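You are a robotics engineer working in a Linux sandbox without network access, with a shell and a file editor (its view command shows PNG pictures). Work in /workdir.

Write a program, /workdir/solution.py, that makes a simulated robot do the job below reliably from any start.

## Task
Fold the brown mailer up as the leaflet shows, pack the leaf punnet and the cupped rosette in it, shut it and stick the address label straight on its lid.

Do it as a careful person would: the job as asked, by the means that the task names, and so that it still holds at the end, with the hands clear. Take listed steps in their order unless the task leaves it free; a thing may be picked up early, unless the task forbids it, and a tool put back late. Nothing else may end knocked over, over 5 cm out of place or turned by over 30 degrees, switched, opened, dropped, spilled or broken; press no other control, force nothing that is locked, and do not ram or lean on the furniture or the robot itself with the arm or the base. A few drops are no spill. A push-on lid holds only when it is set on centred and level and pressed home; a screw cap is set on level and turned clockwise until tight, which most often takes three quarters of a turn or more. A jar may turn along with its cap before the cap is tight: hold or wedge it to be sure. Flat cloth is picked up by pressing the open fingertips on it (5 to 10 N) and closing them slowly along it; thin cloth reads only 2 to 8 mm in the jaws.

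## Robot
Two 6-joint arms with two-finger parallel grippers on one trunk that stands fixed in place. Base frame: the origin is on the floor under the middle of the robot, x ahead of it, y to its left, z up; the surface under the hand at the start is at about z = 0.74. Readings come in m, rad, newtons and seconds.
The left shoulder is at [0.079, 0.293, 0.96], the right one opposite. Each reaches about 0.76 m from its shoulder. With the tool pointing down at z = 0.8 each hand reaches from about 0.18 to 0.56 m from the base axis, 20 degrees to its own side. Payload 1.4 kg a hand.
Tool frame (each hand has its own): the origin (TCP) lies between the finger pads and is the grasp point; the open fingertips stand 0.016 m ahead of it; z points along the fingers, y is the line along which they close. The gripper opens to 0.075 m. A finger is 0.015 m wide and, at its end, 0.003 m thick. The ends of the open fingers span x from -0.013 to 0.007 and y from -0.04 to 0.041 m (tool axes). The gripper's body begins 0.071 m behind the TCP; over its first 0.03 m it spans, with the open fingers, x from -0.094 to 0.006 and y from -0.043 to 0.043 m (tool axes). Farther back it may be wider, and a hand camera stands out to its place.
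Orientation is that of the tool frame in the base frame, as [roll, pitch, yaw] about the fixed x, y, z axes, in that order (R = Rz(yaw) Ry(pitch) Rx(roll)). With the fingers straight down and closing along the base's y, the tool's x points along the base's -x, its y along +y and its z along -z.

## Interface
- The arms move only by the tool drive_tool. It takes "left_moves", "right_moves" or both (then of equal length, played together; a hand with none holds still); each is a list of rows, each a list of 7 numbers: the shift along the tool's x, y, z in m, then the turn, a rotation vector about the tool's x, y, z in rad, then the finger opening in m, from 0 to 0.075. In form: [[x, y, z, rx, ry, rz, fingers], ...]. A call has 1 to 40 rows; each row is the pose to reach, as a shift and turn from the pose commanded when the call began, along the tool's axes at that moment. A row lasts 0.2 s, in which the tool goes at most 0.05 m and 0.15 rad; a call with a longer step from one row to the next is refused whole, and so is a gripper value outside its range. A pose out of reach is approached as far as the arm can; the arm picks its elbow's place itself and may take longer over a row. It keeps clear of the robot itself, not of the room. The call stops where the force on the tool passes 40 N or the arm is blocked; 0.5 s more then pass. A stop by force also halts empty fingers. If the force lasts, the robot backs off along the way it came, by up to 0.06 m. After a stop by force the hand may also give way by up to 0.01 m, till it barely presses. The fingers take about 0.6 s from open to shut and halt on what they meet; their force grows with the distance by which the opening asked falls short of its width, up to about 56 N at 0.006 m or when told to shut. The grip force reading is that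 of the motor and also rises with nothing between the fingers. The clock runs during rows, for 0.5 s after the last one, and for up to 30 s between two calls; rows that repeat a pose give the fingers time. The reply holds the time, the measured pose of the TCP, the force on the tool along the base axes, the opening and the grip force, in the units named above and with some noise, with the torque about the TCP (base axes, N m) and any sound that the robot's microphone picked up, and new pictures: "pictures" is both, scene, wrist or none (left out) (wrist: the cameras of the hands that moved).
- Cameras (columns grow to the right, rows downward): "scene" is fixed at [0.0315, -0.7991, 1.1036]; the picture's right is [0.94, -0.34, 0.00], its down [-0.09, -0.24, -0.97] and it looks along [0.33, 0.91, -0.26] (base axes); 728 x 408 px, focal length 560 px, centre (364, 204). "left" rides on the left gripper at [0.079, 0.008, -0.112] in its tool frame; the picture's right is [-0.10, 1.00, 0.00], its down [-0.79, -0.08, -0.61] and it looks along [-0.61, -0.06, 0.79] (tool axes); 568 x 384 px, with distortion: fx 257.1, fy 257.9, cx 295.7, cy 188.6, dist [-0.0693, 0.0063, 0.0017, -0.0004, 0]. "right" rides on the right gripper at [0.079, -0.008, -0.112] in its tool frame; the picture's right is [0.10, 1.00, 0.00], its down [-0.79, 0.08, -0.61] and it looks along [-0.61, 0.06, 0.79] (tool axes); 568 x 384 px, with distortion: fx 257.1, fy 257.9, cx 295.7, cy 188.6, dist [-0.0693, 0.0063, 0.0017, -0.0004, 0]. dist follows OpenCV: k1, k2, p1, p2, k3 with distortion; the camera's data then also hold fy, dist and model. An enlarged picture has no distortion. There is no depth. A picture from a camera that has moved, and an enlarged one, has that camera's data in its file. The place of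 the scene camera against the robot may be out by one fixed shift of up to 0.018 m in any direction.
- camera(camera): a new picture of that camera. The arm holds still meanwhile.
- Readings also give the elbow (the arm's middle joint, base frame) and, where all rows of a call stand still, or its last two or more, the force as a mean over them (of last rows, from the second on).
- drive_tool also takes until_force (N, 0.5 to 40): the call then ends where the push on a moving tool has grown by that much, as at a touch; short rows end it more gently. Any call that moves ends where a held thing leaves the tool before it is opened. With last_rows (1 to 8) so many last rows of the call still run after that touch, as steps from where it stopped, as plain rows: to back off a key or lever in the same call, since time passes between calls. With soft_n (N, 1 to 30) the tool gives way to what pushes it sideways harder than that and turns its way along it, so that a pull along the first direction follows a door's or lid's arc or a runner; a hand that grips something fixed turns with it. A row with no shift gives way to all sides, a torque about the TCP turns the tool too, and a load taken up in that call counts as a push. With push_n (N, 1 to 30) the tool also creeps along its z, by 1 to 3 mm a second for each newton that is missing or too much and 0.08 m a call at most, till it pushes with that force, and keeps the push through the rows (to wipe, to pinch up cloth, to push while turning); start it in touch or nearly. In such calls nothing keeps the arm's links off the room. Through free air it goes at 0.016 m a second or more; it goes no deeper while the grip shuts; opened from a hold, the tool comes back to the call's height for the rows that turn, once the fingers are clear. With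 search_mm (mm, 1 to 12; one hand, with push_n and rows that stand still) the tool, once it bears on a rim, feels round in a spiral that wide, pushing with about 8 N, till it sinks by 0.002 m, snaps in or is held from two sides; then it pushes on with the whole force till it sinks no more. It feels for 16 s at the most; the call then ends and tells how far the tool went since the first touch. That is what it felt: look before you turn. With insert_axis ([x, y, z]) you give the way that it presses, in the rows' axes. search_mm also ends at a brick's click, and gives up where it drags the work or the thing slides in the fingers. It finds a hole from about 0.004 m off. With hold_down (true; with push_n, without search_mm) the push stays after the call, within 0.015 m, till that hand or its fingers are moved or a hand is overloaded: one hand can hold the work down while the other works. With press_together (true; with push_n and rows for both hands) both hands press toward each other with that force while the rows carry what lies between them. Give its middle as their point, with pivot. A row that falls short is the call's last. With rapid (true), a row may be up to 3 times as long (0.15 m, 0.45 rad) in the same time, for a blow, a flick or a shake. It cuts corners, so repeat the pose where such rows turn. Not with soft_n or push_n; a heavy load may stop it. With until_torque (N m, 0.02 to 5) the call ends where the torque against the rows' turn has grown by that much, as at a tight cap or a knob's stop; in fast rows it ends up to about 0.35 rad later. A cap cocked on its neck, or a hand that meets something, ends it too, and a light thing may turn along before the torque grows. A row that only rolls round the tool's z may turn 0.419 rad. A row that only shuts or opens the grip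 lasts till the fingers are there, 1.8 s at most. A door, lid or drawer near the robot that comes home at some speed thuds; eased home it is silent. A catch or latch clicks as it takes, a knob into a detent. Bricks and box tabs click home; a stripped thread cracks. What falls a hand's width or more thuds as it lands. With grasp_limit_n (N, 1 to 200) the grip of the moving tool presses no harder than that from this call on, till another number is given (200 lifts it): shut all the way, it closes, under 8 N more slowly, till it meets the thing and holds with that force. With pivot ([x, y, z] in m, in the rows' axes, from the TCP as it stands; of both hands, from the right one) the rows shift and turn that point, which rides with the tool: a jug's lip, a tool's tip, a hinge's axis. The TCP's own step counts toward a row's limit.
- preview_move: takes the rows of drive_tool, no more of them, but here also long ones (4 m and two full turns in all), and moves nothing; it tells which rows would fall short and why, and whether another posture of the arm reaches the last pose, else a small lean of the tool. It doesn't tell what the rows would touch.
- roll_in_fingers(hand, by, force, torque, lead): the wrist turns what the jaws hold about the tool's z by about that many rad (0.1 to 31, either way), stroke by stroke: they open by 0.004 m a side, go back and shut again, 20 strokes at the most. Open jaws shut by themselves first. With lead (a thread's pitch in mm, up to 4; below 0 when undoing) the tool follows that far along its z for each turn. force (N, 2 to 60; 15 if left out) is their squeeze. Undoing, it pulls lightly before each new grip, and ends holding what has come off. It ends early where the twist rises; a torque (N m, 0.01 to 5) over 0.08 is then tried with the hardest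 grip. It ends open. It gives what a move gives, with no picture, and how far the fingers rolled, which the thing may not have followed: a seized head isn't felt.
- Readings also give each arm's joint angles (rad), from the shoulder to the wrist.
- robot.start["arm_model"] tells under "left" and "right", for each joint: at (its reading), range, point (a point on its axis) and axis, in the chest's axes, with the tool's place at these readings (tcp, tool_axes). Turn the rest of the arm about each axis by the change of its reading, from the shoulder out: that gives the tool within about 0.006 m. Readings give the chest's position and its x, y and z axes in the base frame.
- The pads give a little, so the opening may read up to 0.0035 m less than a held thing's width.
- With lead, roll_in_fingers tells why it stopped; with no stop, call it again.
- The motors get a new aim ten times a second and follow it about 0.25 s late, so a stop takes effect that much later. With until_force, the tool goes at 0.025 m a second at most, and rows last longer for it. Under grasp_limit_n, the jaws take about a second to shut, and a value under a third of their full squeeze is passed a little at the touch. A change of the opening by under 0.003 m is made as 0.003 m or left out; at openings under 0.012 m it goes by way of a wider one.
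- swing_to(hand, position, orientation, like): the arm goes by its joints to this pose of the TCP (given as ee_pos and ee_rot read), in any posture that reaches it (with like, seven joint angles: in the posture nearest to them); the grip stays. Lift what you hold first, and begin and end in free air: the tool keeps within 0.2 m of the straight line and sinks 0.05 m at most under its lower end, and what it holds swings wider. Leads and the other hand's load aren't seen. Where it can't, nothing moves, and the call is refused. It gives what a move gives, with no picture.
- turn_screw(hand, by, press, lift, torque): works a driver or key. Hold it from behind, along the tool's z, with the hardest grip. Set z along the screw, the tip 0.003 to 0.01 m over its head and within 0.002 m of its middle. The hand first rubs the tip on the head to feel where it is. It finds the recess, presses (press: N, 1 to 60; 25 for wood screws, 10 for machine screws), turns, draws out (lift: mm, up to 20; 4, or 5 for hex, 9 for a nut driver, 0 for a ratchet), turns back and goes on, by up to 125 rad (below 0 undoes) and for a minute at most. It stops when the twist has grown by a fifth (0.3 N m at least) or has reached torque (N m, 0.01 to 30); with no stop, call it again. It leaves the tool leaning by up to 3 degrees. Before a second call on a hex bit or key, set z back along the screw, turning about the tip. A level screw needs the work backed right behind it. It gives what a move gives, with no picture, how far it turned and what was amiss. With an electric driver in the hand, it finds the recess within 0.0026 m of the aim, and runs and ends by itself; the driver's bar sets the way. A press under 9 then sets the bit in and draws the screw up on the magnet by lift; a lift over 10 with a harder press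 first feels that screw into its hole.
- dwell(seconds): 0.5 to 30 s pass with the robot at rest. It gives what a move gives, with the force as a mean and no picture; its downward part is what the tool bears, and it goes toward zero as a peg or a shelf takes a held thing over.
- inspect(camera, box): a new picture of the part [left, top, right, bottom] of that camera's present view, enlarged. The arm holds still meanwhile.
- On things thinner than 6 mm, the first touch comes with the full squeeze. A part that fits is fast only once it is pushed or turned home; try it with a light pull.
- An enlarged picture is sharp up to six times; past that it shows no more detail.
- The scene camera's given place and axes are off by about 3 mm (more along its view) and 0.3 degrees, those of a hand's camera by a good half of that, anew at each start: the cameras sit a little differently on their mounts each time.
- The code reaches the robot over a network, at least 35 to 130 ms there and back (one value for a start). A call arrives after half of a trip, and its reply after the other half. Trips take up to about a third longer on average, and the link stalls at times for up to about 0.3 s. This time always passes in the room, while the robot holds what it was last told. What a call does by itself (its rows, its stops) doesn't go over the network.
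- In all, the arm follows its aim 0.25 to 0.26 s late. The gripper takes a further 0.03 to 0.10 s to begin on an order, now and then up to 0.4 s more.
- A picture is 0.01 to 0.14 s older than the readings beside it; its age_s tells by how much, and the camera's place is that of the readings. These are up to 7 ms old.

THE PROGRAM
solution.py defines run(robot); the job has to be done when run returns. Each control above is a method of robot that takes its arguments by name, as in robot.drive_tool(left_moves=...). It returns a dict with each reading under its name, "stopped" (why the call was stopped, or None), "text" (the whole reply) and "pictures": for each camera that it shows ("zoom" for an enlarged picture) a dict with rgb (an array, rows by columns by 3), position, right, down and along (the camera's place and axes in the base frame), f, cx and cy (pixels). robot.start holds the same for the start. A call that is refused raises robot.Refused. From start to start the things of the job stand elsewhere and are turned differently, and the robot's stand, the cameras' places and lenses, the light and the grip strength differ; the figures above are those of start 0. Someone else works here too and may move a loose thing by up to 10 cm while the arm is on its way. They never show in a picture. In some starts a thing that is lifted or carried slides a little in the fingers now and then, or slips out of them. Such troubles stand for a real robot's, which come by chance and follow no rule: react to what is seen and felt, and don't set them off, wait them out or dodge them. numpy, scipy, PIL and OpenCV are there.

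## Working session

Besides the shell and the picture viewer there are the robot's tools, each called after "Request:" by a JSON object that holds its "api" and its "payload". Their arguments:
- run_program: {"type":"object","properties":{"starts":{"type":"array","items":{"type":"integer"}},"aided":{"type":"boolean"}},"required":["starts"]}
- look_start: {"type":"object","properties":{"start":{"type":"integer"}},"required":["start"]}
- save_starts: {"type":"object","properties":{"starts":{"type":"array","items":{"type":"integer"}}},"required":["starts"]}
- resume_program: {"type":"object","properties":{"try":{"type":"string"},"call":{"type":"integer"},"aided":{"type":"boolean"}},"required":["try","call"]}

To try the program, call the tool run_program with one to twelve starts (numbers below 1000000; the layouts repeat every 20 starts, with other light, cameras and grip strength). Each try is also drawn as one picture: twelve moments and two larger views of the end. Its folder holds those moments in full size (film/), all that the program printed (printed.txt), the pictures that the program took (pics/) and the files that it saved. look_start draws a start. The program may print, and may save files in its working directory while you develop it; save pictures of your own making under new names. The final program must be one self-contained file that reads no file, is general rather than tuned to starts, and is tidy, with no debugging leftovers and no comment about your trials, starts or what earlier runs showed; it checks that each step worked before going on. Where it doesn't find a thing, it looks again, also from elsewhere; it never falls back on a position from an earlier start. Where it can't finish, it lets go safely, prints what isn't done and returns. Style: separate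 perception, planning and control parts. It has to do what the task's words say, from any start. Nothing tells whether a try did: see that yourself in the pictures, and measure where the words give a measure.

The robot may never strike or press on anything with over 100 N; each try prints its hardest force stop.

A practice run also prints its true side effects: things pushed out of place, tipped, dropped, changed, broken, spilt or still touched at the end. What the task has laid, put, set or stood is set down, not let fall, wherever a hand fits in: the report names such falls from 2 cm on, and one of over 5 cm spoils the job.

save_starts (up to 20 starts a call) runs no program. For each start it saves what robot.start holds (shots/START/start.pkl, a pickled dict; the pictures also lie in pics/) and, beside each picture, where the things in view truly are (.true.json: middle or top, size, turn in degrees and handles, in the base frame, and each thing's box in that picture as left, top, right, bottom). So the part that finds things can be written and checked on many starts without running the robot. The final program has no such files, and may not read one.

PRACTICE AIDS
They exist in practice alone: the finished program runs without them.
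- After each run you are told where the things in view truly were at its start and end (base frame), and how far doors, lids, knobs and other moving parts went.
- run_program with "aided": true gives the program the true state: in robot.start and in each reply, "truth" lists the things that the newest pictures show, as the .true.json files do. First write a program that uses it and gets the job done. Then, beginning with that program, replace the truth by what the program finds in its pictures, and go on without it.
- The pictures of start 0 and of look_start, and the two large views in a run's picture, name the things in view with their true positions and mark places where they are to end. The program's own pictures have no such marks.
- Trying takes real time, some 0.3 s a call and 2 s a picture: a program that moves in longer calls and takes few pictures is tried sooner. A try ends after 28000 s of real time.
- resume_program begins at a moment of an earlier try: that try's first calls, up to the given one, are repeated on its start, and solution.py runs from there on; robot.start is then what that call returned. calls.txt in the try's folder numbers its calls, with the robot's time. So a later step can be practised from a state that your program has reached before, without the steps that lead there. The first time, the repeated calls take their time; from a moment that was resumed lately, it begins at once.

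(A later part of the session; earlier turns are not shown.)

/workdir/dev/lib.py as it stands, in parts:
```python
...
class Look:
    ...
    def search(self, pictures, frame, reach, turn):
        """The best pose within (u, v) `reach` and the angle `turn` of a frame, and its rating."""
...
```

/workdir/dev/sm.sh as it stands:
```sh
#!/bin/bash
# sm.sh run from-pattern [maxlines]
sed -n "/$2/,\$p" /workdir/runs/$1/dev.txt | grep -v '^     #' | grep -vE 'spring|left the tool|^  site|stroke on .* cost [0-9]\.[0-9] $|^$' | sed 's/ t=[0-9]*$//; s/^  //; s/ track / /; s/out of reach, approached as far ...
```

View /tmp/a.png

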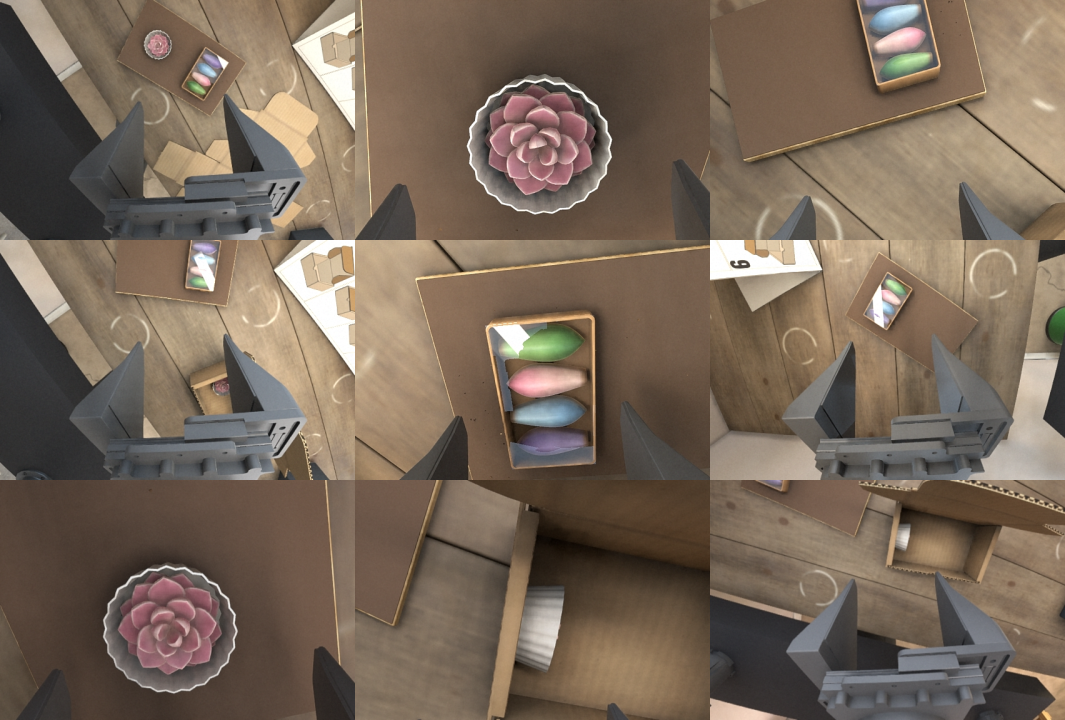

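```bash
cd /workdir/dev; grep -v '^     #' ../runs/114_start39/dev.txt | grep -E 'look|blank|site|track|scoop|sweep|bring' | sed -E 's/ (l|r)[a-z]+[=?][0-9-]+//g; s/ \|.*//; s/ t=[0-9]+//' | cut -c1-90 | head -48; cat ../src/b_scene.py
```

```text
  #44 blank  (337 -127 -0 -57.5) offset [-4.26  3.06] 0.4° 18 1
  #51 look leaflet 0.35 r=0.50 (649 -55 -71)
  #53 look rosette 0.27 r=0.35 (340 259 171) err 0.6 2.1 141.5°
  #55 look rosette 0.01 r=0.53 (341 259 -178) err 2.1 1.5 151.5°
  #57 look punnet 0.27 r=0.27 (392 173 31) err 1.5 2.0 0.8°
  #59 look punnet 0.01 r=0.46 (392 173 30) err 1.5 1.1 0.4°
  #61 look label 0.27 r=0.32 (411 -413 -115) err 1.4 0.1 0.4°
  #63 look label 0.01 r=0.47 (412 -414 -115) err 2.1 -0.8 -0.1°
  #65 look board 0.06 r=0.21 (363 218 31) err -1.9 4.2 1.2°
#65 scoop 
  site (290 -100 -65) 10.6
  site (302 -120 -90) 8.1
  #81 track r2 s=0.65  (302 -121 0 -78.8)
  #90 track r2 s=0.62  (302 -121 0 -78.8)
  #126 track r3 s=0.58 B=33 (302 -121 0 -78.8)
#126 sweep 
  site (353 -100 -75) 13.0
  site (340 -140 -90) 13.8
  #144 track l2 s=0.61 B=30 (348 -105 0 -76.8)
  #173 track l2 s=0.53 F=50 B=27 (349 -104 -0 -77.4)
  #209 track l3 s=0.49 F=50 B=87 (349 -104 -0 -77.4)
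  site (353 -140 -90) 10.8
  site (415 -160 -105) 4.3
  site (353 -120 -75) 16.5
  site (415 -100 -115) 5.9
  site (353 -140 -90) 10.8
  #212 bring right (353 -140 -90)
  #225 track r2 s=0.53 F=50 B=85 (347 -101 -0 -77.7)
  site (340 -140 -90) 12.2
  #229 bring right (340 -140 -90)
  #241 track r2 s=0.53 F=50 B=83 (346 -98 0 -77.6)
  site (340 -140 -90) 13.4
  #245 bring right (340 -140 -90)
  #256 track r2 s=0.52 F=50 B=82 (344 -96 0 -77.5)
  site (340 -140 -90) 18.3
  #260 bring right (340 -140 -90)
  #272 track r2 s=0.52 F=50 B=81 (343 -94 0 -76.7)
  site (340 -140 -90) 20.9
  #276 bring right (340 -140 -90)
  #292 track l2 s=0.51 F=90 B=79 (333 -133 0 -90.6)
  #314 track l3 s=0.47 F=90 B=86 (332 -133 0 -89.8)
  site (353 -140 -90) 10.2
  #333 track l3 s=0.48 F=90 B=87 (333 -134 0 -90.7)
  #356 track l4 s=0.51 F=90 B=86 (333 -135 0 -90.9)
  site (428 -100 -115) 3.8
  #356 bring right (428 -100 -115)
  #362 track r2 s=0.51 F=50 B=84 (354 -132 -0 -85.1)
  #379 track l2 s=0.51 F=89 B=82 (421 -92 0 -115.1)


# ======================================================================
# The things round the mailer
# ======================================================================

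BOARD_TOP, FEEDER_TOP, LEAFLET_LEAN = 0.752, 0.815, 30 * DEG
LABEL_SIZE = np.array([62, 72]) * MM
SHAPES = {
    "leaflet": (pose(rot_x(-LEAFLET_LEAN), np.zeros(3)) @ shift([0, 0.05, 0.16]), cuboid(0.44, 0.1, 0.32)),
    "feeder": (shift([0, 0.047, -0.038]), cuboid(0.12, 0.118, 0.075)),
    "label": (np.eye(4), cuboid(*LABEL_SIZE, 0.002)),
    "board": (shift([0, 0, -0.006]), cuboid(0.13, 0.22, 0.012)),
    "punnet": (shift([0, 0, 0.0085]), cuboid(0.085, 0.052, 0.017)),
    "rosette": (shift([0, 0, 0.0115]), cuboid(0.048, 0.048, 0.023))}
EVERYTHING = [*SHAPES, "far side"]
UNEXPLORED = {"table top": (shift([0.5, 0, TABLE_TOP]), cuboid(2, 2, 0.17)),
              "far side": (level_pose(0.53, 0, TABLE_TOP, -np.pi / 2) @ SHAPES["leaflet"][0], cuboid(2, 0.1, 0.32))}


class Scene:
    """Where the mailer and the other things are, as far as is known; what is packed has its pose in the mailer's frame."""

    def __init__(self):
        self.mailer = Mailer(level_pose(0.32, 0, TABLE_TOP + CARD / 2, -np.pi / 2))
        self.places, self.packed = {}, {}
        self.unexplored = set(UNEXPLORED)

    def things(self, without=()):
        """The obstacles besides the mailer, and where there may be some that have not been seen yet."""
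        places = ({"feeder": self.places["label"]} if "label" in self.places else {}) | self.places
        found = {name: (T @ SHAPES[name][0], SHAPES[name][1]) for name, T in places.items()}
        found |= {name: UNEXPLORED[name] for name in self.unexplored}
        return {name: block for name, block in found.items() if name not in without}

    def in_box(self, T):
        return (np.abs((inv(self.mailer.pose) @ T)[:2, 3]) < [0.06, 0.035]).all()

    def level_at(self, T):
        """The height of what lies under a pose: the mailer's floor, the board or the table."""
        if self.in_box(T):
            return TABLE_TOP + CARD
        on_board = "board" not in self.places or (np.abs((inv(self.places["board"]) @ T)[:2, 3]) < [0.07, 0.115]).all()
        return BOARD_TOP if on_board else TABLE_TOP
```

View /workdir/runs/114_start39/film.png

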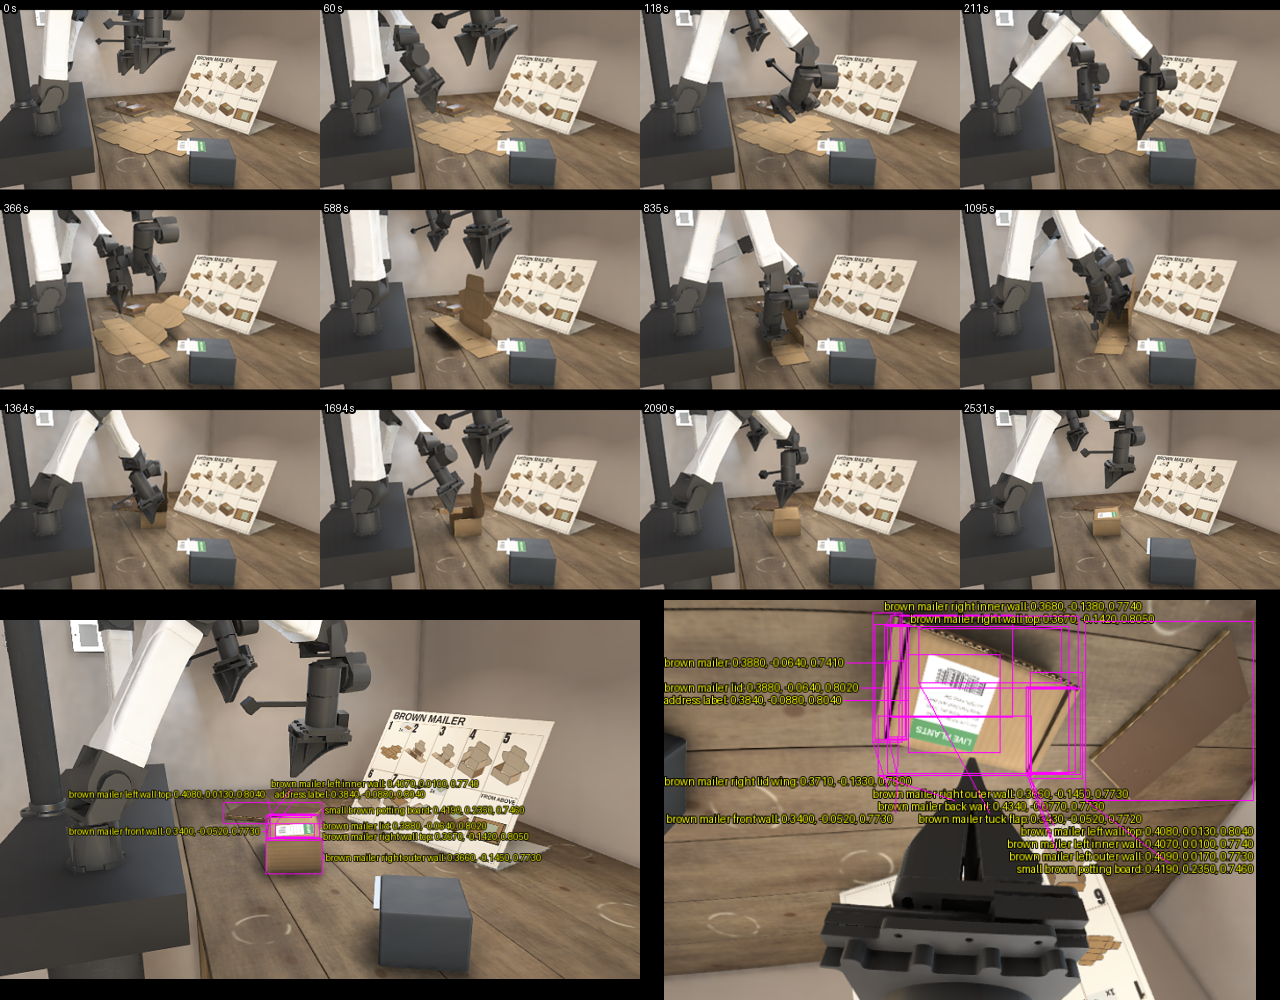

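```bash
cd /workdir/dev; python3 - <<'E'
import cv2,glob,numpy as np
fs=sorted(glob.glob('../runs/114_start39/film/*.png')); print(cv2.imread(fs[0]).shape)
ims=[]
for f in fs[2:10]:
    im=cv2.imread(f); h,w=im.shape[:2]; c=cv2.resize(im[int(.44*h):int(.75*h),int(.29*w):int(.6*w)],None,fx=1.4,fy=1.4,interpolation=cv2.INTER_CUBIC); cv2.putText(c,f[-12:-4],(5,15),0,.5,(0,255,255)); ims.append(c)
cv2.imwrite('/tmp/a.png',np.vstack([np.hstack(ims[k:k+4]) for k in (0,4)]))
E
grep -E '^#' ../runs/114_start39/dev.txt | head -12 | tr '\n' ';'
```

```text
(400, 640, 3)
#65 scoop  t=186;#126 sweep  t=326;#173 set_back  t=451;#209 fold_sides  t=512;#212 set_ear left back t=523;#229 set_ear left back t=601;#245 set_ear left back t=654;#260 set_ear left back t=704;#276 set_ear left back t=756;#314 set_ear left back t=848;#333 set_ear left front t=902;#356 roll left t=955;
```

View /tmp/a.png

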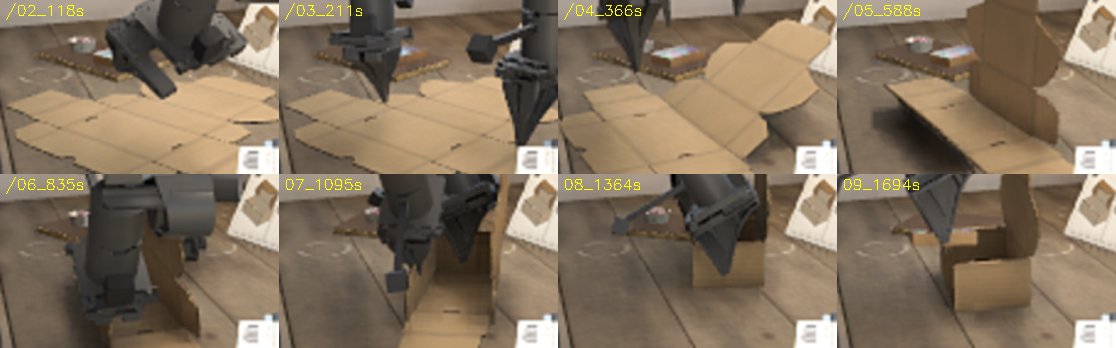

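```bash
cd /workdir/dev; cat > q17.py <<'E'
import re,glob,sys,numpy as np
for d in sorted(sum((glob.glob(f'/workdir/runs/{p}_*') for p in sys.argv[1:]),[])):
    last=None; step=''; moved=False; out=[]
    for l in open(d+'/dev.txt'):
        if re.match(r'#\d+ ',l): step=l.split()[1]
        if 'bring' in l or l.startswith('  site'): moved=True
        m=re.search(r'#(\d+) .*\((-?\d+) (-?\d+) (-?\d+) (-?[\d.]+)\)',l)
        if m and 'look' not in l:
            p=np.array([float(m[k]) for k in(2,3,5)])
            if last is not None and not moved and (np.hypot(*(p-last)[:2])>22 or abs(p[2]-last[2])>9) and step not in('tuck_flap','sweep'): out.append(f'{step}#{m[1]}:{np.round(p-last).astype(int).tolist()}')
            last=p; moved=False
        m=re.search(r'#(\d+) look (\w+) 0.0[13] r=(-?[\d.]+).*err (-?[\d.]+) (-?[\d.]+)',l)
        if m and float(m[3])<.12: out.append(f'{m[2]}#{m[1]} err {m[4]},{m[5]}')
    print(d.split('/')[-1],' '.join(out[:5]))
E
python3 q17.py 109 114
```

```text
109_start0 rosette#382 err -1.4,3.0 rosette#433 err -1.2,-1.3
109_start1 roll#308:[25, 1, -3]
109_start10 rosette#420 err 0.8,-1.7
109_start11 rosette#56 err -92.0,27.1 rosette#60 err -364.7,-104.8 roll#239:[52, -71, -16]
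109_start12 
109_start13 
109_start2 roll#308:[25, 3, 4]
109_start4 
109_start5 
109_start6 
109_start7 rosette#55 err 22.3,101.0
109_start9 rosette#472 err 0.1,-1.3
114_start23 set_ear#257:[49, -51, 5] set_ear#368:[9, 88, -20]
114_start24 set_ear#239:[-5, -26, -12] set_ear#383:[4, 105, -10] straighten_lid#450:[1, 18, 10] put_in#562:[5, -34, -1] rosette#564 err 0.9,11.9
114_start25 set_ear#237:[53, -52, 8]
114_start27 rosette#55 err 21.4,101.8 set_ear#234:[3, 81, -3] set_ear#485:[-47, -48, -20] bend_flap#828:[-48, -27, 27] bend_flap#833:[-32, -13, 16]
114_start28 
114_start33 set_ear#232:[35, 46, 1] set_ear#393:[-39, -31, -8]
114_start34 set_ear#248:[22, 34, -9] set_ear#391:[-8, -43, -6]
114_start35 set_ear#231:[30, 73, 4] set_ear#381:[-53, -202, -10]
114_start36 set_ear#245:[35, -69, -6]
114_start37 set_ear#241:[16, 54, -7] set_ear#388:[-33, -44, 25]
114_start38 set_ear#278:[31, 30, -6] roll#460:[31, -50, 7]
114_start39 set_ear#292:[5, -43, -13] roll#379:[74, 35, -29] set_ear#455:[13, 93, 10] punnet#612 err -61.8,-78.9
```

```bash
cd /workdir/dev; cat gp.py; python3 gp.py 114_start24 524 527 532 537 539
```

```text
import sys,re
from lib import *
t=open(f'/workdir/runs/{sys.argv[1]}/log.txt').read()
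for m in re.finditer(r'^#(\d+) (.*?)(?=^#\d+ |\Z)',t,re.S|re.M):
    if m[1] in sys.argv[2:]:
        d=dict(l.split(': ',1) for l in m[2].split('\n')[1:] if ': ' in l); r={k:eval(v) for k,v in d.items() if re.search('_ee_|grip_width',k)}
        B={h:arm_balls(h,inverse(h,read_pose(r,h)),r[h+'_grip_width']) for h in HANDS}
        D=cdist(B['left'][:,:3],B['right'][:,:3])-B['left'][:,3:]-B['right'][:,3]; i,j=np.unravel_index(D.argmin(),D.shape)
        print(m[1],'gap %.0f'%(D.min()*1000),i,j,len(D),B['left'][i]*1000,B['right'][j]*1000)
        for h in HANDS:
            P=Blocks(TRUNK).distances(B[h][:-5]); k,i=np.unravel_index(P.argmin(),P.shape); print('  ',h,list(TRUNK)[k],'%.0f'%(P.min()*1000),i,B[h][i]*1000,'z axis',read_pose(r,h)[:3,2],'x',read_pose(r,h)[:3,0])
524 gap 374 70 21 84 [ 466.02   76.07 1016.21   40.  ] [ 383.62 -325.97 1121.14   10.  ]
   left plinth 166 43 [355.73  82.23 874.84  10.  ] z axis [ 0.01  0.09 -1.  ] x [0.2  0.98 0.09]
   right right shoulder 124 68 [ 245.31 -445.57 1121.     17.  ] z axis [ 0.27  0.19 -0.95] x [-0.82 -0.47 -0.32]
527 gap 482 43 79 84 [364.35 151.72 907.98  10.  ] [  79.03 -306.15  960.     50.  ]
   left plinth 178 42 [366.94 166.34 897.78  11.  ] z axis [-0.23 -0.5  -0.83] x [ 0.18  0.82 -0.55]
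   right right shoulder 124 68 [ 245.22 -445.67 1121.17   17.  ] z axis [ 0.27  0.19 -0.95] x [-0.82 -0.47 -0.33]
532 gap 483 43 79 84 [364.72 147.81 874.54  10.  ] [  79.03 -306.16  960.     50.  ]
   left plinth 175 43 [364.72 147.81 874.54  10.  ] z axis [-0.22 -0.52 -0.82] x [ 0.2   0.8  -0.56]
   right right shoulder 124 68 [ 245.42 -445.87 1121.37   17.  ] z axis [ 0.27  0.19 -0.95] x [-0.82 -0.47 -0.33]
537 gap 477 21 21 84 [448.44 126.49 929.6   10.  ] [ 384.17 -326.64 1122.17   10.  ]
   left left shoulder 186 73 [ 268.95  260.38 1220.42   42.  ] z axis [-0.22 -0.53 -0.82] x [ 0.18  0.81 -0.56]
   right right shoulder 125 68 [ 245.62 -445.97 1121.67   17.  ] z axis [ 0.27  0.19 -0.95] x [-0.82 -0.47 -0.33]
539 gap 222 70 54 84 [ 308.8   -74.08 1050.8    40.  ] [ 371.45 -328.56 1138.46   14.  ]
   left plinth 24 68 [189.75 -12.07 909.64  17.  ] z axis [ 0.49  0.27 -0.83] x [-0.85 -0.07 -0.52]
   right right shoulder 124 68 [ 245.51 -446.02 1121.65   17.  ] z axis [ 0.27  0.19 -0.94] x [-0.82 -0.47 -0.33]
```

```bash
cd /workdir/dev; for s in 39 23 33 35 37; do echo == $s; ./sm.sh 114_start$s 'stick_label' 24 130 | sed -E 's/ (l|r)[a-z]+[=?][0-9-]+//g' | tail -n +2; done; cat ../runs/114_start39/printed.txt | tail -3
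```

```text
== 39
#882 look label 0.03 r=0.48 (409 -415 -115) err -0.3 -1.8 0.1°
#901 l2 s=0.47 F=89 B=91 L=91 T=88 (383 -61 0 -104.6) | -0.6 0.4 -0.3 0.1° L-4  
#903 look loose label 0.01 r=0.46 (383 -88 -106) err -0.4 0.6 0.8°
#933 r2 s=0.64 F=89 B=91 L=92 T=88 (383 -61 0 -104.6) | 0.3 -0.4 0.2 0.3° L-5  
#946 r2 s=0.65 F=89 B=91 L=91 T=88 (383 -61 0 -104.6) | 0.7 0.7 0.2 -0.0° L-5  
#957 r2 s=0.66 F=89 B=91 L=91 T=88 (383 -61 0 -104.6) | 0.4 0.7 0.1 -0.0° L-5  
#968 r2 s=0.65 F=89 B=91 L=91 T=88 (383 -61 0 -104.6) | 0.6 0.7 0.1 0.0° L-5  
#979 r2 s=0.66 F=89 B=91 L=91 T=88 (383 -61 0 -104.6) | 0.6 0.4 0.1 0.1° L-5  
#990 r2 s=0.65 F=89 B=91 L=91 T=88 (383 -61 0 -104.6) | 0.5 0.5 0.1 0.0° L-5  
#1001 r2 s=0.65 F=89 B=91 L=91 T=88 (383 -61 0 -104.6) | 0.7 0.4 0.2 0.1° L-5  
#1012 r2 s=0.65 F=89 B=91 L=91 T=88 (383 -61 0 -104.6) | 0.3 0.5 0.2 0.1° L-5  
#1023 r2 s=0.66 F=89 B=91 L=91 T=88 (383 -61 0 -104.6) | 0.4 0.7 0.1 0.0° L-5  
#1034 r2 s=0.66 F=89 B=91 L=91 T=88 (383 -61 0 -104.6) | 0.8 0.5 0.1 0.0° L-5  
#1034 end real 3947
== 23
#752 look label 0.03 r=0.44 (467 -356 -100) err 1.2 -0.0 -0.4°
#770 l2 s=0.58 F=89 B?91 L=92 T=88 (397 -33 0 -111.5) | -2.1 0.6 -0.4 -0.1° L-4  
#772 look loose label 0.01 r=0.47 (394 -55 -111) err -0.2 1.1 0.4°
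#801 r2 s=0.61 F=89 B?91 L=92 T=88 (397 -33 0 -112.0) | -0.6 0.4 -0.1 0.2° L-5  
#814 r2 s=0.62 F=89 B=91 L=92 T=88 (397 -32 0 -112.0) | 0.3 1.1 -0.2 0.0° L-4  
#820 look loose label 0.03 r=0.58 (391 -56 -112) err 1.1 1.8 -0.3°
#824 end real 3144
== 33
#779 look label 0.03 r=0.43 (429 -255 -119) err 0.0 -2.8 -0.4°
#802 l3 s=0.53 F=89 B=91 L=92 T=88 (385 -12 0 -105.4) | 0.4 0.9 -0.2 0.1° L-3 rw-111 
#804 look loose label 0.01 r=0.47 (383 -37 -103) err -1.3 0.2 0.6°
#836 r3 s=0.61 F=89 B=91 L=92 T=88 (385 -12 0 -105.5) | 0.3 0.1 0.2 -0.1° L-3 rw-3 F+3  
#842 look loose label 0.03 r=0.62 (377 -35 -106) err -0.8 0.8 -0.6°
#846 end real 3209
== 35
#739 look label 0.03 r=0.46 (439 -359 -126) err -1.2 -1.2 -0.2°
#756 l2 s=0.49 F=89 B?91 L=92 T=88 (388 -49 0 -110.3) | -0.5 0.2 -0.1 0.2° L-3  
#758 look loose label 0.01 r=0.47 (384 -71 -109) err -1.2 0.2 0.8°
#787 r2 s=0.63 F=89 B?91 L=92 T=88 (388 -50 0 -110.3) | 0.7 -0.6 -0.1 0.0° L-5  
#800 r2 s=0.63 F=89 B=91 L=92 T=88 (388 -50 0 -110.3) | 0.5 -0.1 -0.0 -0.0° L-5  
#813 r2 s=0.62 F=89 B=91 L=92 T=88 (388 -50 0 -110.3) | 0.3 -0.2 -0.0 0.1° L-5  
#824 r2 s=0.62 F=89 B=91 L=92 T=88 (388 -50 0 -110.3) | 0.1 -0.2 -0.1 0.0° L-5  
#836 r2 s=0.63 F=89 B=91 L=92 T=88 (388 -50 0 -110.3) | 0.3 -0.4 -0.0 0.1° L-4  
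#842 look loose label 0.03 r=0.61 (381 -75 -111) err -1.2 -0.2 0.4°
#846 end real 3360
== 37
#763 look label 0.03 r=0.47 (440 -324 -116) err 1.0 -0.8 0.1°
#781 l5 s=0.53 F=89 B=91 L=91 T=88 (400 -37 0 -107.9) | -0.6 0.5 0.3 0.2°  
#783 look loose label 0.01 r=0.51 (396 -63 -107) err 0.1 0.8 0.6°
#814 r2 s=0.65 F=89 B=91 L=81 T=97 (399 -38 0 -108.0) | -0.4 0.2 0.2 0.0° T-6  
#826 r2 s=0.63 F=89 B?91 L=91 T=88 (399 -38 0 -107.9) | 0.3 0.2 0.0 0.2° L-4  
#832 look loose label 0.03 r=0.60 (395 -62 -108) err 0.5 0.3 -0.1°
#836 end real 3264
the left back ear fold: the front wall is not between the fingers; looking again
packing the punnet: the punnet is not in the jaws; looking again
FAILED in sticking the label on Trouble('shutting the lid did not work')
```

```bash
cd /workdir/src; cat d_track.py; sed -n 60,96p b_box.py
```

```text
# ======================================================================
# Perception: the partly folded mailer, by the borders of its panels
# ======================================================================

def border_samples(step=0.007):
    """Points round both faces of every panel: the panel, the point, the border's direction, the crease it lies on."""
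    names, rows = list(PANELS), []
    for k, (name, panel) in enumerate(PANELS.items()):
        hinged = [other for other in names[1:] if name in (other, PANELS[other].parent)]
        for a, b in zip(panel.outline, np.roll(panel.outline, -1, 0)):
            along, count = unit(b - a), int(np.linalg.norm(b - a) / step)
            inward = np.cross(Z, along) * np.sign(np.cross(Z, along) @ (panel.outline.mean(0) - a))
            for point in a + np.outer((np.arange(count) + 0.5) / max(count, 1), b - a):
                crease = next((names.index(other) for other in hinged if abs(along @ PANELS[other].axis) > 0.99
                               and abs((point - PANELS[other].crease) @ PANELS[other].outward) < 2 * MM), 0)
                rows.append((k, point - Z * CARD / 2, along, crease))
                rows.append((k, point + Z * CARD / 2 + inward * 1.6 * MM * (crease > 0), along, crease))
    return map(np.array, zip(*rows))


BORDER_PANEL, BORDER_POINT, BORDER_WAY, BORDER_CREASE = border_samples()


def borders_of(names):
    return np.isin(np.array(list(PANELS))[BORDER_PANEL], list(names))


def borders(mailer):
    """The border points in the base frame, and for each a point 1 mm farther along the border."""
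    poses = np.array(list(mailer.poses().values())[1:])[BORDER_PANEL]
    return np.array([(poses[:, :3, :3] @ p[..., None])[..., 0] + poses[:, :3, 3]
                     for p in (BORDER_POINT, BORDER_POINT + BORDER_WAY * MM)])


class EdgeMap:
    """The edges of a picture, each as a vector at twice its angle, whose length is near 1 where it is clear."""

    def __init__(self, picture, middle, things):
        self.picture, self.things, self.offset = picture, things, np.zeros(2)
        self.scale = picture.focal[0] / np.linalg.norm(picture.pose[:3, 3] - middle) * MM
        self.width = max(0.9, 0.4 * self.scale)
        image = tint(picture.rgb, self.width) * np.float32([1, 0.6, 0.6])
        dx, dy = (cv2.Sobel(image, cv2.CV_32F, *order) * self.width / 8 for order in ((1, 0), (0, 1)))
        xx, yy, xy = (dx * dx).sum(2), (dy * dy).sum(2), (dx * dy).sum(2)
        strongest = cv2.dilate(xx + yy, np.ones((2 * round(1.6 * self.width) + 1,) * 2, np.uint8))
        self.fields = {0: np.dstack([xx - yy, 2 * xy]) / (strongest + 0.011 ** 2)[..., None]}
        for blur in (1, 2.5, 5):
            gain = np.hypot(blur * self.scale, self.width) / self.width
            self.fields[blur] = np.tanh(cv2.GaussianBlur(self.fields[0], (0, 0), blur * self.scale) * gain)

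    def visible(self, mailer, points, among):
        """The indices of those borders among the given ones that the picture shows."""
        eye, angles = self.picture.pose[:3, 3], np.array(list(mailer.angles.values()))
        sharp = (BORDER_CREASE == 0) | (np.abs(angles[BORDER_CREASE]) > 25 * DEG)
        which = np.flatnonzero(among & sharp & self.picture.sees(apply(inv(self.picture.pose), points[0])))
        rays = points[0, which] - eye
        rays /= np.linalg.norm(rays, axis=1, keepdims=True)
        end_on = np.abs((rays * (points[1] - points[0])[which]).sum(1)) > 0.93 * MM
        return which[~end_on & ~Blocks(mailer.boxes() | self.things).cover(eye, points[0, which] - 0.8 * MM * rays)]

    def place(self, points):
        """The pixels of border points, and the directions across the borders."""
        at, ahead = self.picture.project(points) + self.offset
        across = (ahead - at)[..., ::-1] * [-1, 1]
        return at, across / (np.linalg.norm(across, axis=-1, keepdims=True) + 1e-9)

    def strength(self, at, across, blur):
        field = sample(self.fields[blur], at, 0.0)
        return field[..., 0] * (across[..., 0] ** 2 - across[..., 1] ** 2) + 2 * field[..., 1] * across.prod(-1)


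class Tracker:
    """Fits the mailer to pictures, near an expected state.

    `spreads` tells by how many degrees some creases may be out; those with 0 are known for certain.
    """

    def __init__(self, pictures, expected, spreads, things):
        self.mailer = self.expected = expected
        self.loose = [name for name in CREASES if spreads.get(name, 0) > 3]
        self.spreads = {name: (spreads.get(name) or 1.0) * DEG for name in CREASES}
        self.free = [name for name in CREASES if spreads.get(name) != 0]
        self.maps = [EdgeMap(picture, expected.pose[:3, 3], things) for picture in pictures]

    def fit(self, reach, turn):
        """Search within `reach` and the angle `turn` of the expected pose; tell the best fit."""
        self.reach, self.turn = reach, turn
        self._find_pose()
        best = self._with_angles(self.loose)
        for name in self.free:
            if best.refuted(name) and best.support() > 0.2:
                trial = copy.copy(best)
                trial.spreads, trial.loose = best.spreads | {name: 50 * DEG}, [*best.loose, name]
                trial = trial._with_angles([member for member in family(name) if member in trial.loose])
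                if trial.rating() > best.rating() + 3 and max(trial.support([name]), trial.support(family(name))) > 0.27:
                    best = trial
        return best

    def strengths(self, mailer, names, blur):
        points, among = borders(mailer), borders_of(names)
        return np.concatenate([edges.strength(*edges.place(points[:, edges.visible(mailer, points, among)]), blur)
                               for edges in self.maps])

    def rating(self):
        return (self.strengths(self.mailer, PANELS, 1) - 0.2).sum()

    def support(self, names=PANELS):
        """How well the pictures bear out the borders of these panels, from 0 to 1."""
        found = self.strengths(self.mailer, names, 1)
        return found.sum() / (len(found) + 6)

    def refuted(self, name):
        """Whether the borders of a panel should show in the pictures, but do not."""
        return any((0.25 - self.strengths(self.mailer, names, 1)).sum() > 1.5 for names in ([name], family(name)))

    def sure(self):
        """Whether the fit needs no further picture. One side view alone can mistake a panel for its mirror image."""
        surprise = max(max(self.spreads[name] / 3, abs(self.mailer.angles[name] - self.expected.angles[name])) for name in CREASES)
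        return (self.support() > 0.4 and not any(map(self.refuted, self.free)) and (surprise < 9 * DEG or len(self.maps) > 2)
                and all(self.doubt[name] < 2.5 * DEG and self.support(family(name)) > 0.28 for name in self.loose))

    def _find_pose(self):
        points = borders(self.mailer)
        firm = ~borders_of(member for name in self.loose for member in family(name)) | borders_of(["base"])
        reach, turn = self.reach, self.turn
        for blur in [5] * (reach > 0.03) + [2.5]:
            u, v, yaw = grid(*(np.arange(-span, span + 1e-6, by * blur) for span, by in ((reach, 1.6 * MM), (reach, 1.6 * MM), (turn, 0.8 * DEG))))
            moves = self.mailer.site() @ level_pose(u, v, 0, yaw) @ inv(self.mailer.site())
            ratings = -((u ** 2 + v ** 2) / reach ** 2 + (yaw / turn) ** 2)
            for edges in self.maps:
                which = edges.visible(self.mailer, points, firm)
                for part in np.array_split(which[::1 + len(which) // 240], 1 + len(moves) // 3000):
                    ratings += edges.strength(*edges.place(np.array([apply(moves, p) for p in points[:, part]], np.float32)), blur).sum(1)
            self.mailer = self.mailer.placed(moves[ratings.argmax()] @ self.mailer.pose)
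            points, reach, turn = borders(self.mailer), 0.012, 6 * DEG

    def _with_angles(self, names):
        """The better of two fits: each crease is first told by its own panel, or by all that hang on it."""
        trials = [copy.copy(self) for _ in range(1 + any(PANELS[name].parent in names for name in names))]
        for trial, apart in zip(trials, ([], names)):
            for blur, widths, others in ((2.5, (3, 2, 1.5), apart), (1, (1.5, 1, 1, 0.7, 0.7), [])):
                for name in names:
                    trial._find_angle(name, blur, others)
                for width in widths:
                    trial._polish(width)
        return max(trials, key=Tracker.rating)

    def _find_angle(self, name, blur, others):
        later = [member for other in others if other in family(name)[1:] for member in family(other)]
        names = [member for member in family(name) if member not in later]
        lever = max((PANELS[member].outline - PANELS[name].crease).dot(PANELS[name].outward).max() for member in names)
        spread = self.spreads[name]
        middle, span = (self.expected.angles[name], 2.6 * spread) if blur > 2 else (self.mailer.angles[name], min(spread, 12 * DEG))
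        angles = middle + np.arange(-span, span, 1.5 * blur * MM / lever)
        tried = [self.mailer.folded(**{name: angle / DEG}) for angle in np.unique(np.clip(angles, -70 * DEG, 165 * DEG))]
        self.mailer = max(tried, key=lambda mailer: (self.strengths(mailer, names, blur) - 0.2).sum()
                          - 0.8 * ((mailer.angles[name] - self.expected.angles[name]) / spread) ** 2)

    def _changed(self, x):
        angles = {name: self.mailer.angles[name] + by for name, by in zip(self.spreads, x[6:])}
        return Mailer(self.mailer.pose @ twist(x[:6]), angles)

    def _polish(self, width):
        """One step that draws each border toward the edges within about `width` mm of it."""
        size, points = 6 + len(self.spreads), borders(self.mailer)
        nudged = np.array([borders(self._changed(1e-4 * e))[0] for e in np.eye(size)])
        astray = np.r_[untwist(inv(self.expected.pose) @ self.mailer.pose), [self.mailer.angles[n] - self.expected.angles[n] for n in self.spreads],
                       np.ravel([edges.offset for edges in self.maps])]
        spread = np.r_[self.reach, self.reach, 0.8 * MM, 0.8 * DEG, 0.8 * DEG, self.turn, list(self.spreads.values()),
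                       np.repeat([0.8 * edges.scale for edges in self.maps], 2)]
        rows, targets = [np.diag(1 / spread)], [-astray / spread]
        for k, edges in enumerate(self.maps):
            which = edges.visible(self.mailer, points, True)
            at, across = edges.place(points[:, which])
            steps = np.linspace(-2.5, 2.5, 21) * width * edges.scale
            pull = np.maximum(edges.strength(at[:, None] + steps[:, None] * across[:, None], across[:, None], 0), 0) ** 2
            pull *= np.exp(-0.5 * np.linspace(-2.5, 2.5, 21) ** 2) * (steps[1] - steps[0]) / edges.width
            weight = np.sqrt(pull.sum(1) / (pull.sum(1) + 0.3)) / (2.5 * width * edges.scale)
            slopes = np.zeros((len(which), len(spread)))
            slopes[:, :size] = ((edges.picture.project(nudged[:, which]) + edges.offset - at) * across).sum(2).T / 1e-4
            slopes[:, size + 2 * k:size + 2 * k + 2] = across
            rows.append(slopes * weight[:, None])
            targets.append(weight * (pull @ steps) / (pull.sum(1) + 1e-6))
        A = np.vstack(rows)
        covariance = inv(A.T @ A)
        step = covariance @ A.T @ np.concatenate(targets)
        self.doubt = dict(zip(["u", "v", "w", "pitch", "roll", "yaw", *self.spreads], np.sqrt(np.diag(covariance))))
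        self.mailer = self._changed(step[:size])
        for edges, by in zip(self.maps, step[size:].reshape(-1, 2)):
            edges.offset = edges.offset + by


def best_fit(pictures, states, spreads, things, reach):
    """The fit from the first of the states, unless that leaves doubts and another state fits better."""
    fits = []
    for state in states:
        fits.append(Tracker(pictures, state, spreads, things).fit(reach, max(8 * DEG, 4 * reach)))
        if fits[-1].sure():
            break
    return max(fits, key=Tracker.rating)
    return family(side + " outer")


class Mailer:
    """Where the mailer is, and how far each crease is folded."""

    def __init__(self, T, angles=None):
        self.pose = T
        self.angles = {name: 0.0 for name in PANELS} | (angles or {})

    def folded(self, **degrees):
        return Mailer(self.pose, self.angles | {name: angle * DEG for name, angle in degrees.items()})

    def placed(self, T):
        return Mailer(T, self.angles)

    def site(self):
        """Its pose without any tilt."""
        return level_pose(*self.pose[:2, 3], TABLE_TOP + CARD / 2, yaw_of(self.pose))

    def degrees(self, name):
        return self.angles[name] / DEG

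    def toward(self, other, t):
        angles = {name: a + t * (other.angles[name] - a) for name, a in self.angles.items()}
        return Mailer(blend(self.pose, other.pose, t, np.zeros(3)), angles)

    def poses(self):
        """For each panel, what takes its points from the flat blank to the base frame."""
        poses = {None: self.pose}
        for name, panel in PANELS.items():
            poses[name] = poses[panel.parent] @ panel.fold(self.angles[name])
        return poses

    def boxes(self):
        poses = self.poses()
        return {name: (poses[name], panel.slab) for name, panel in PANELS.items()}
```

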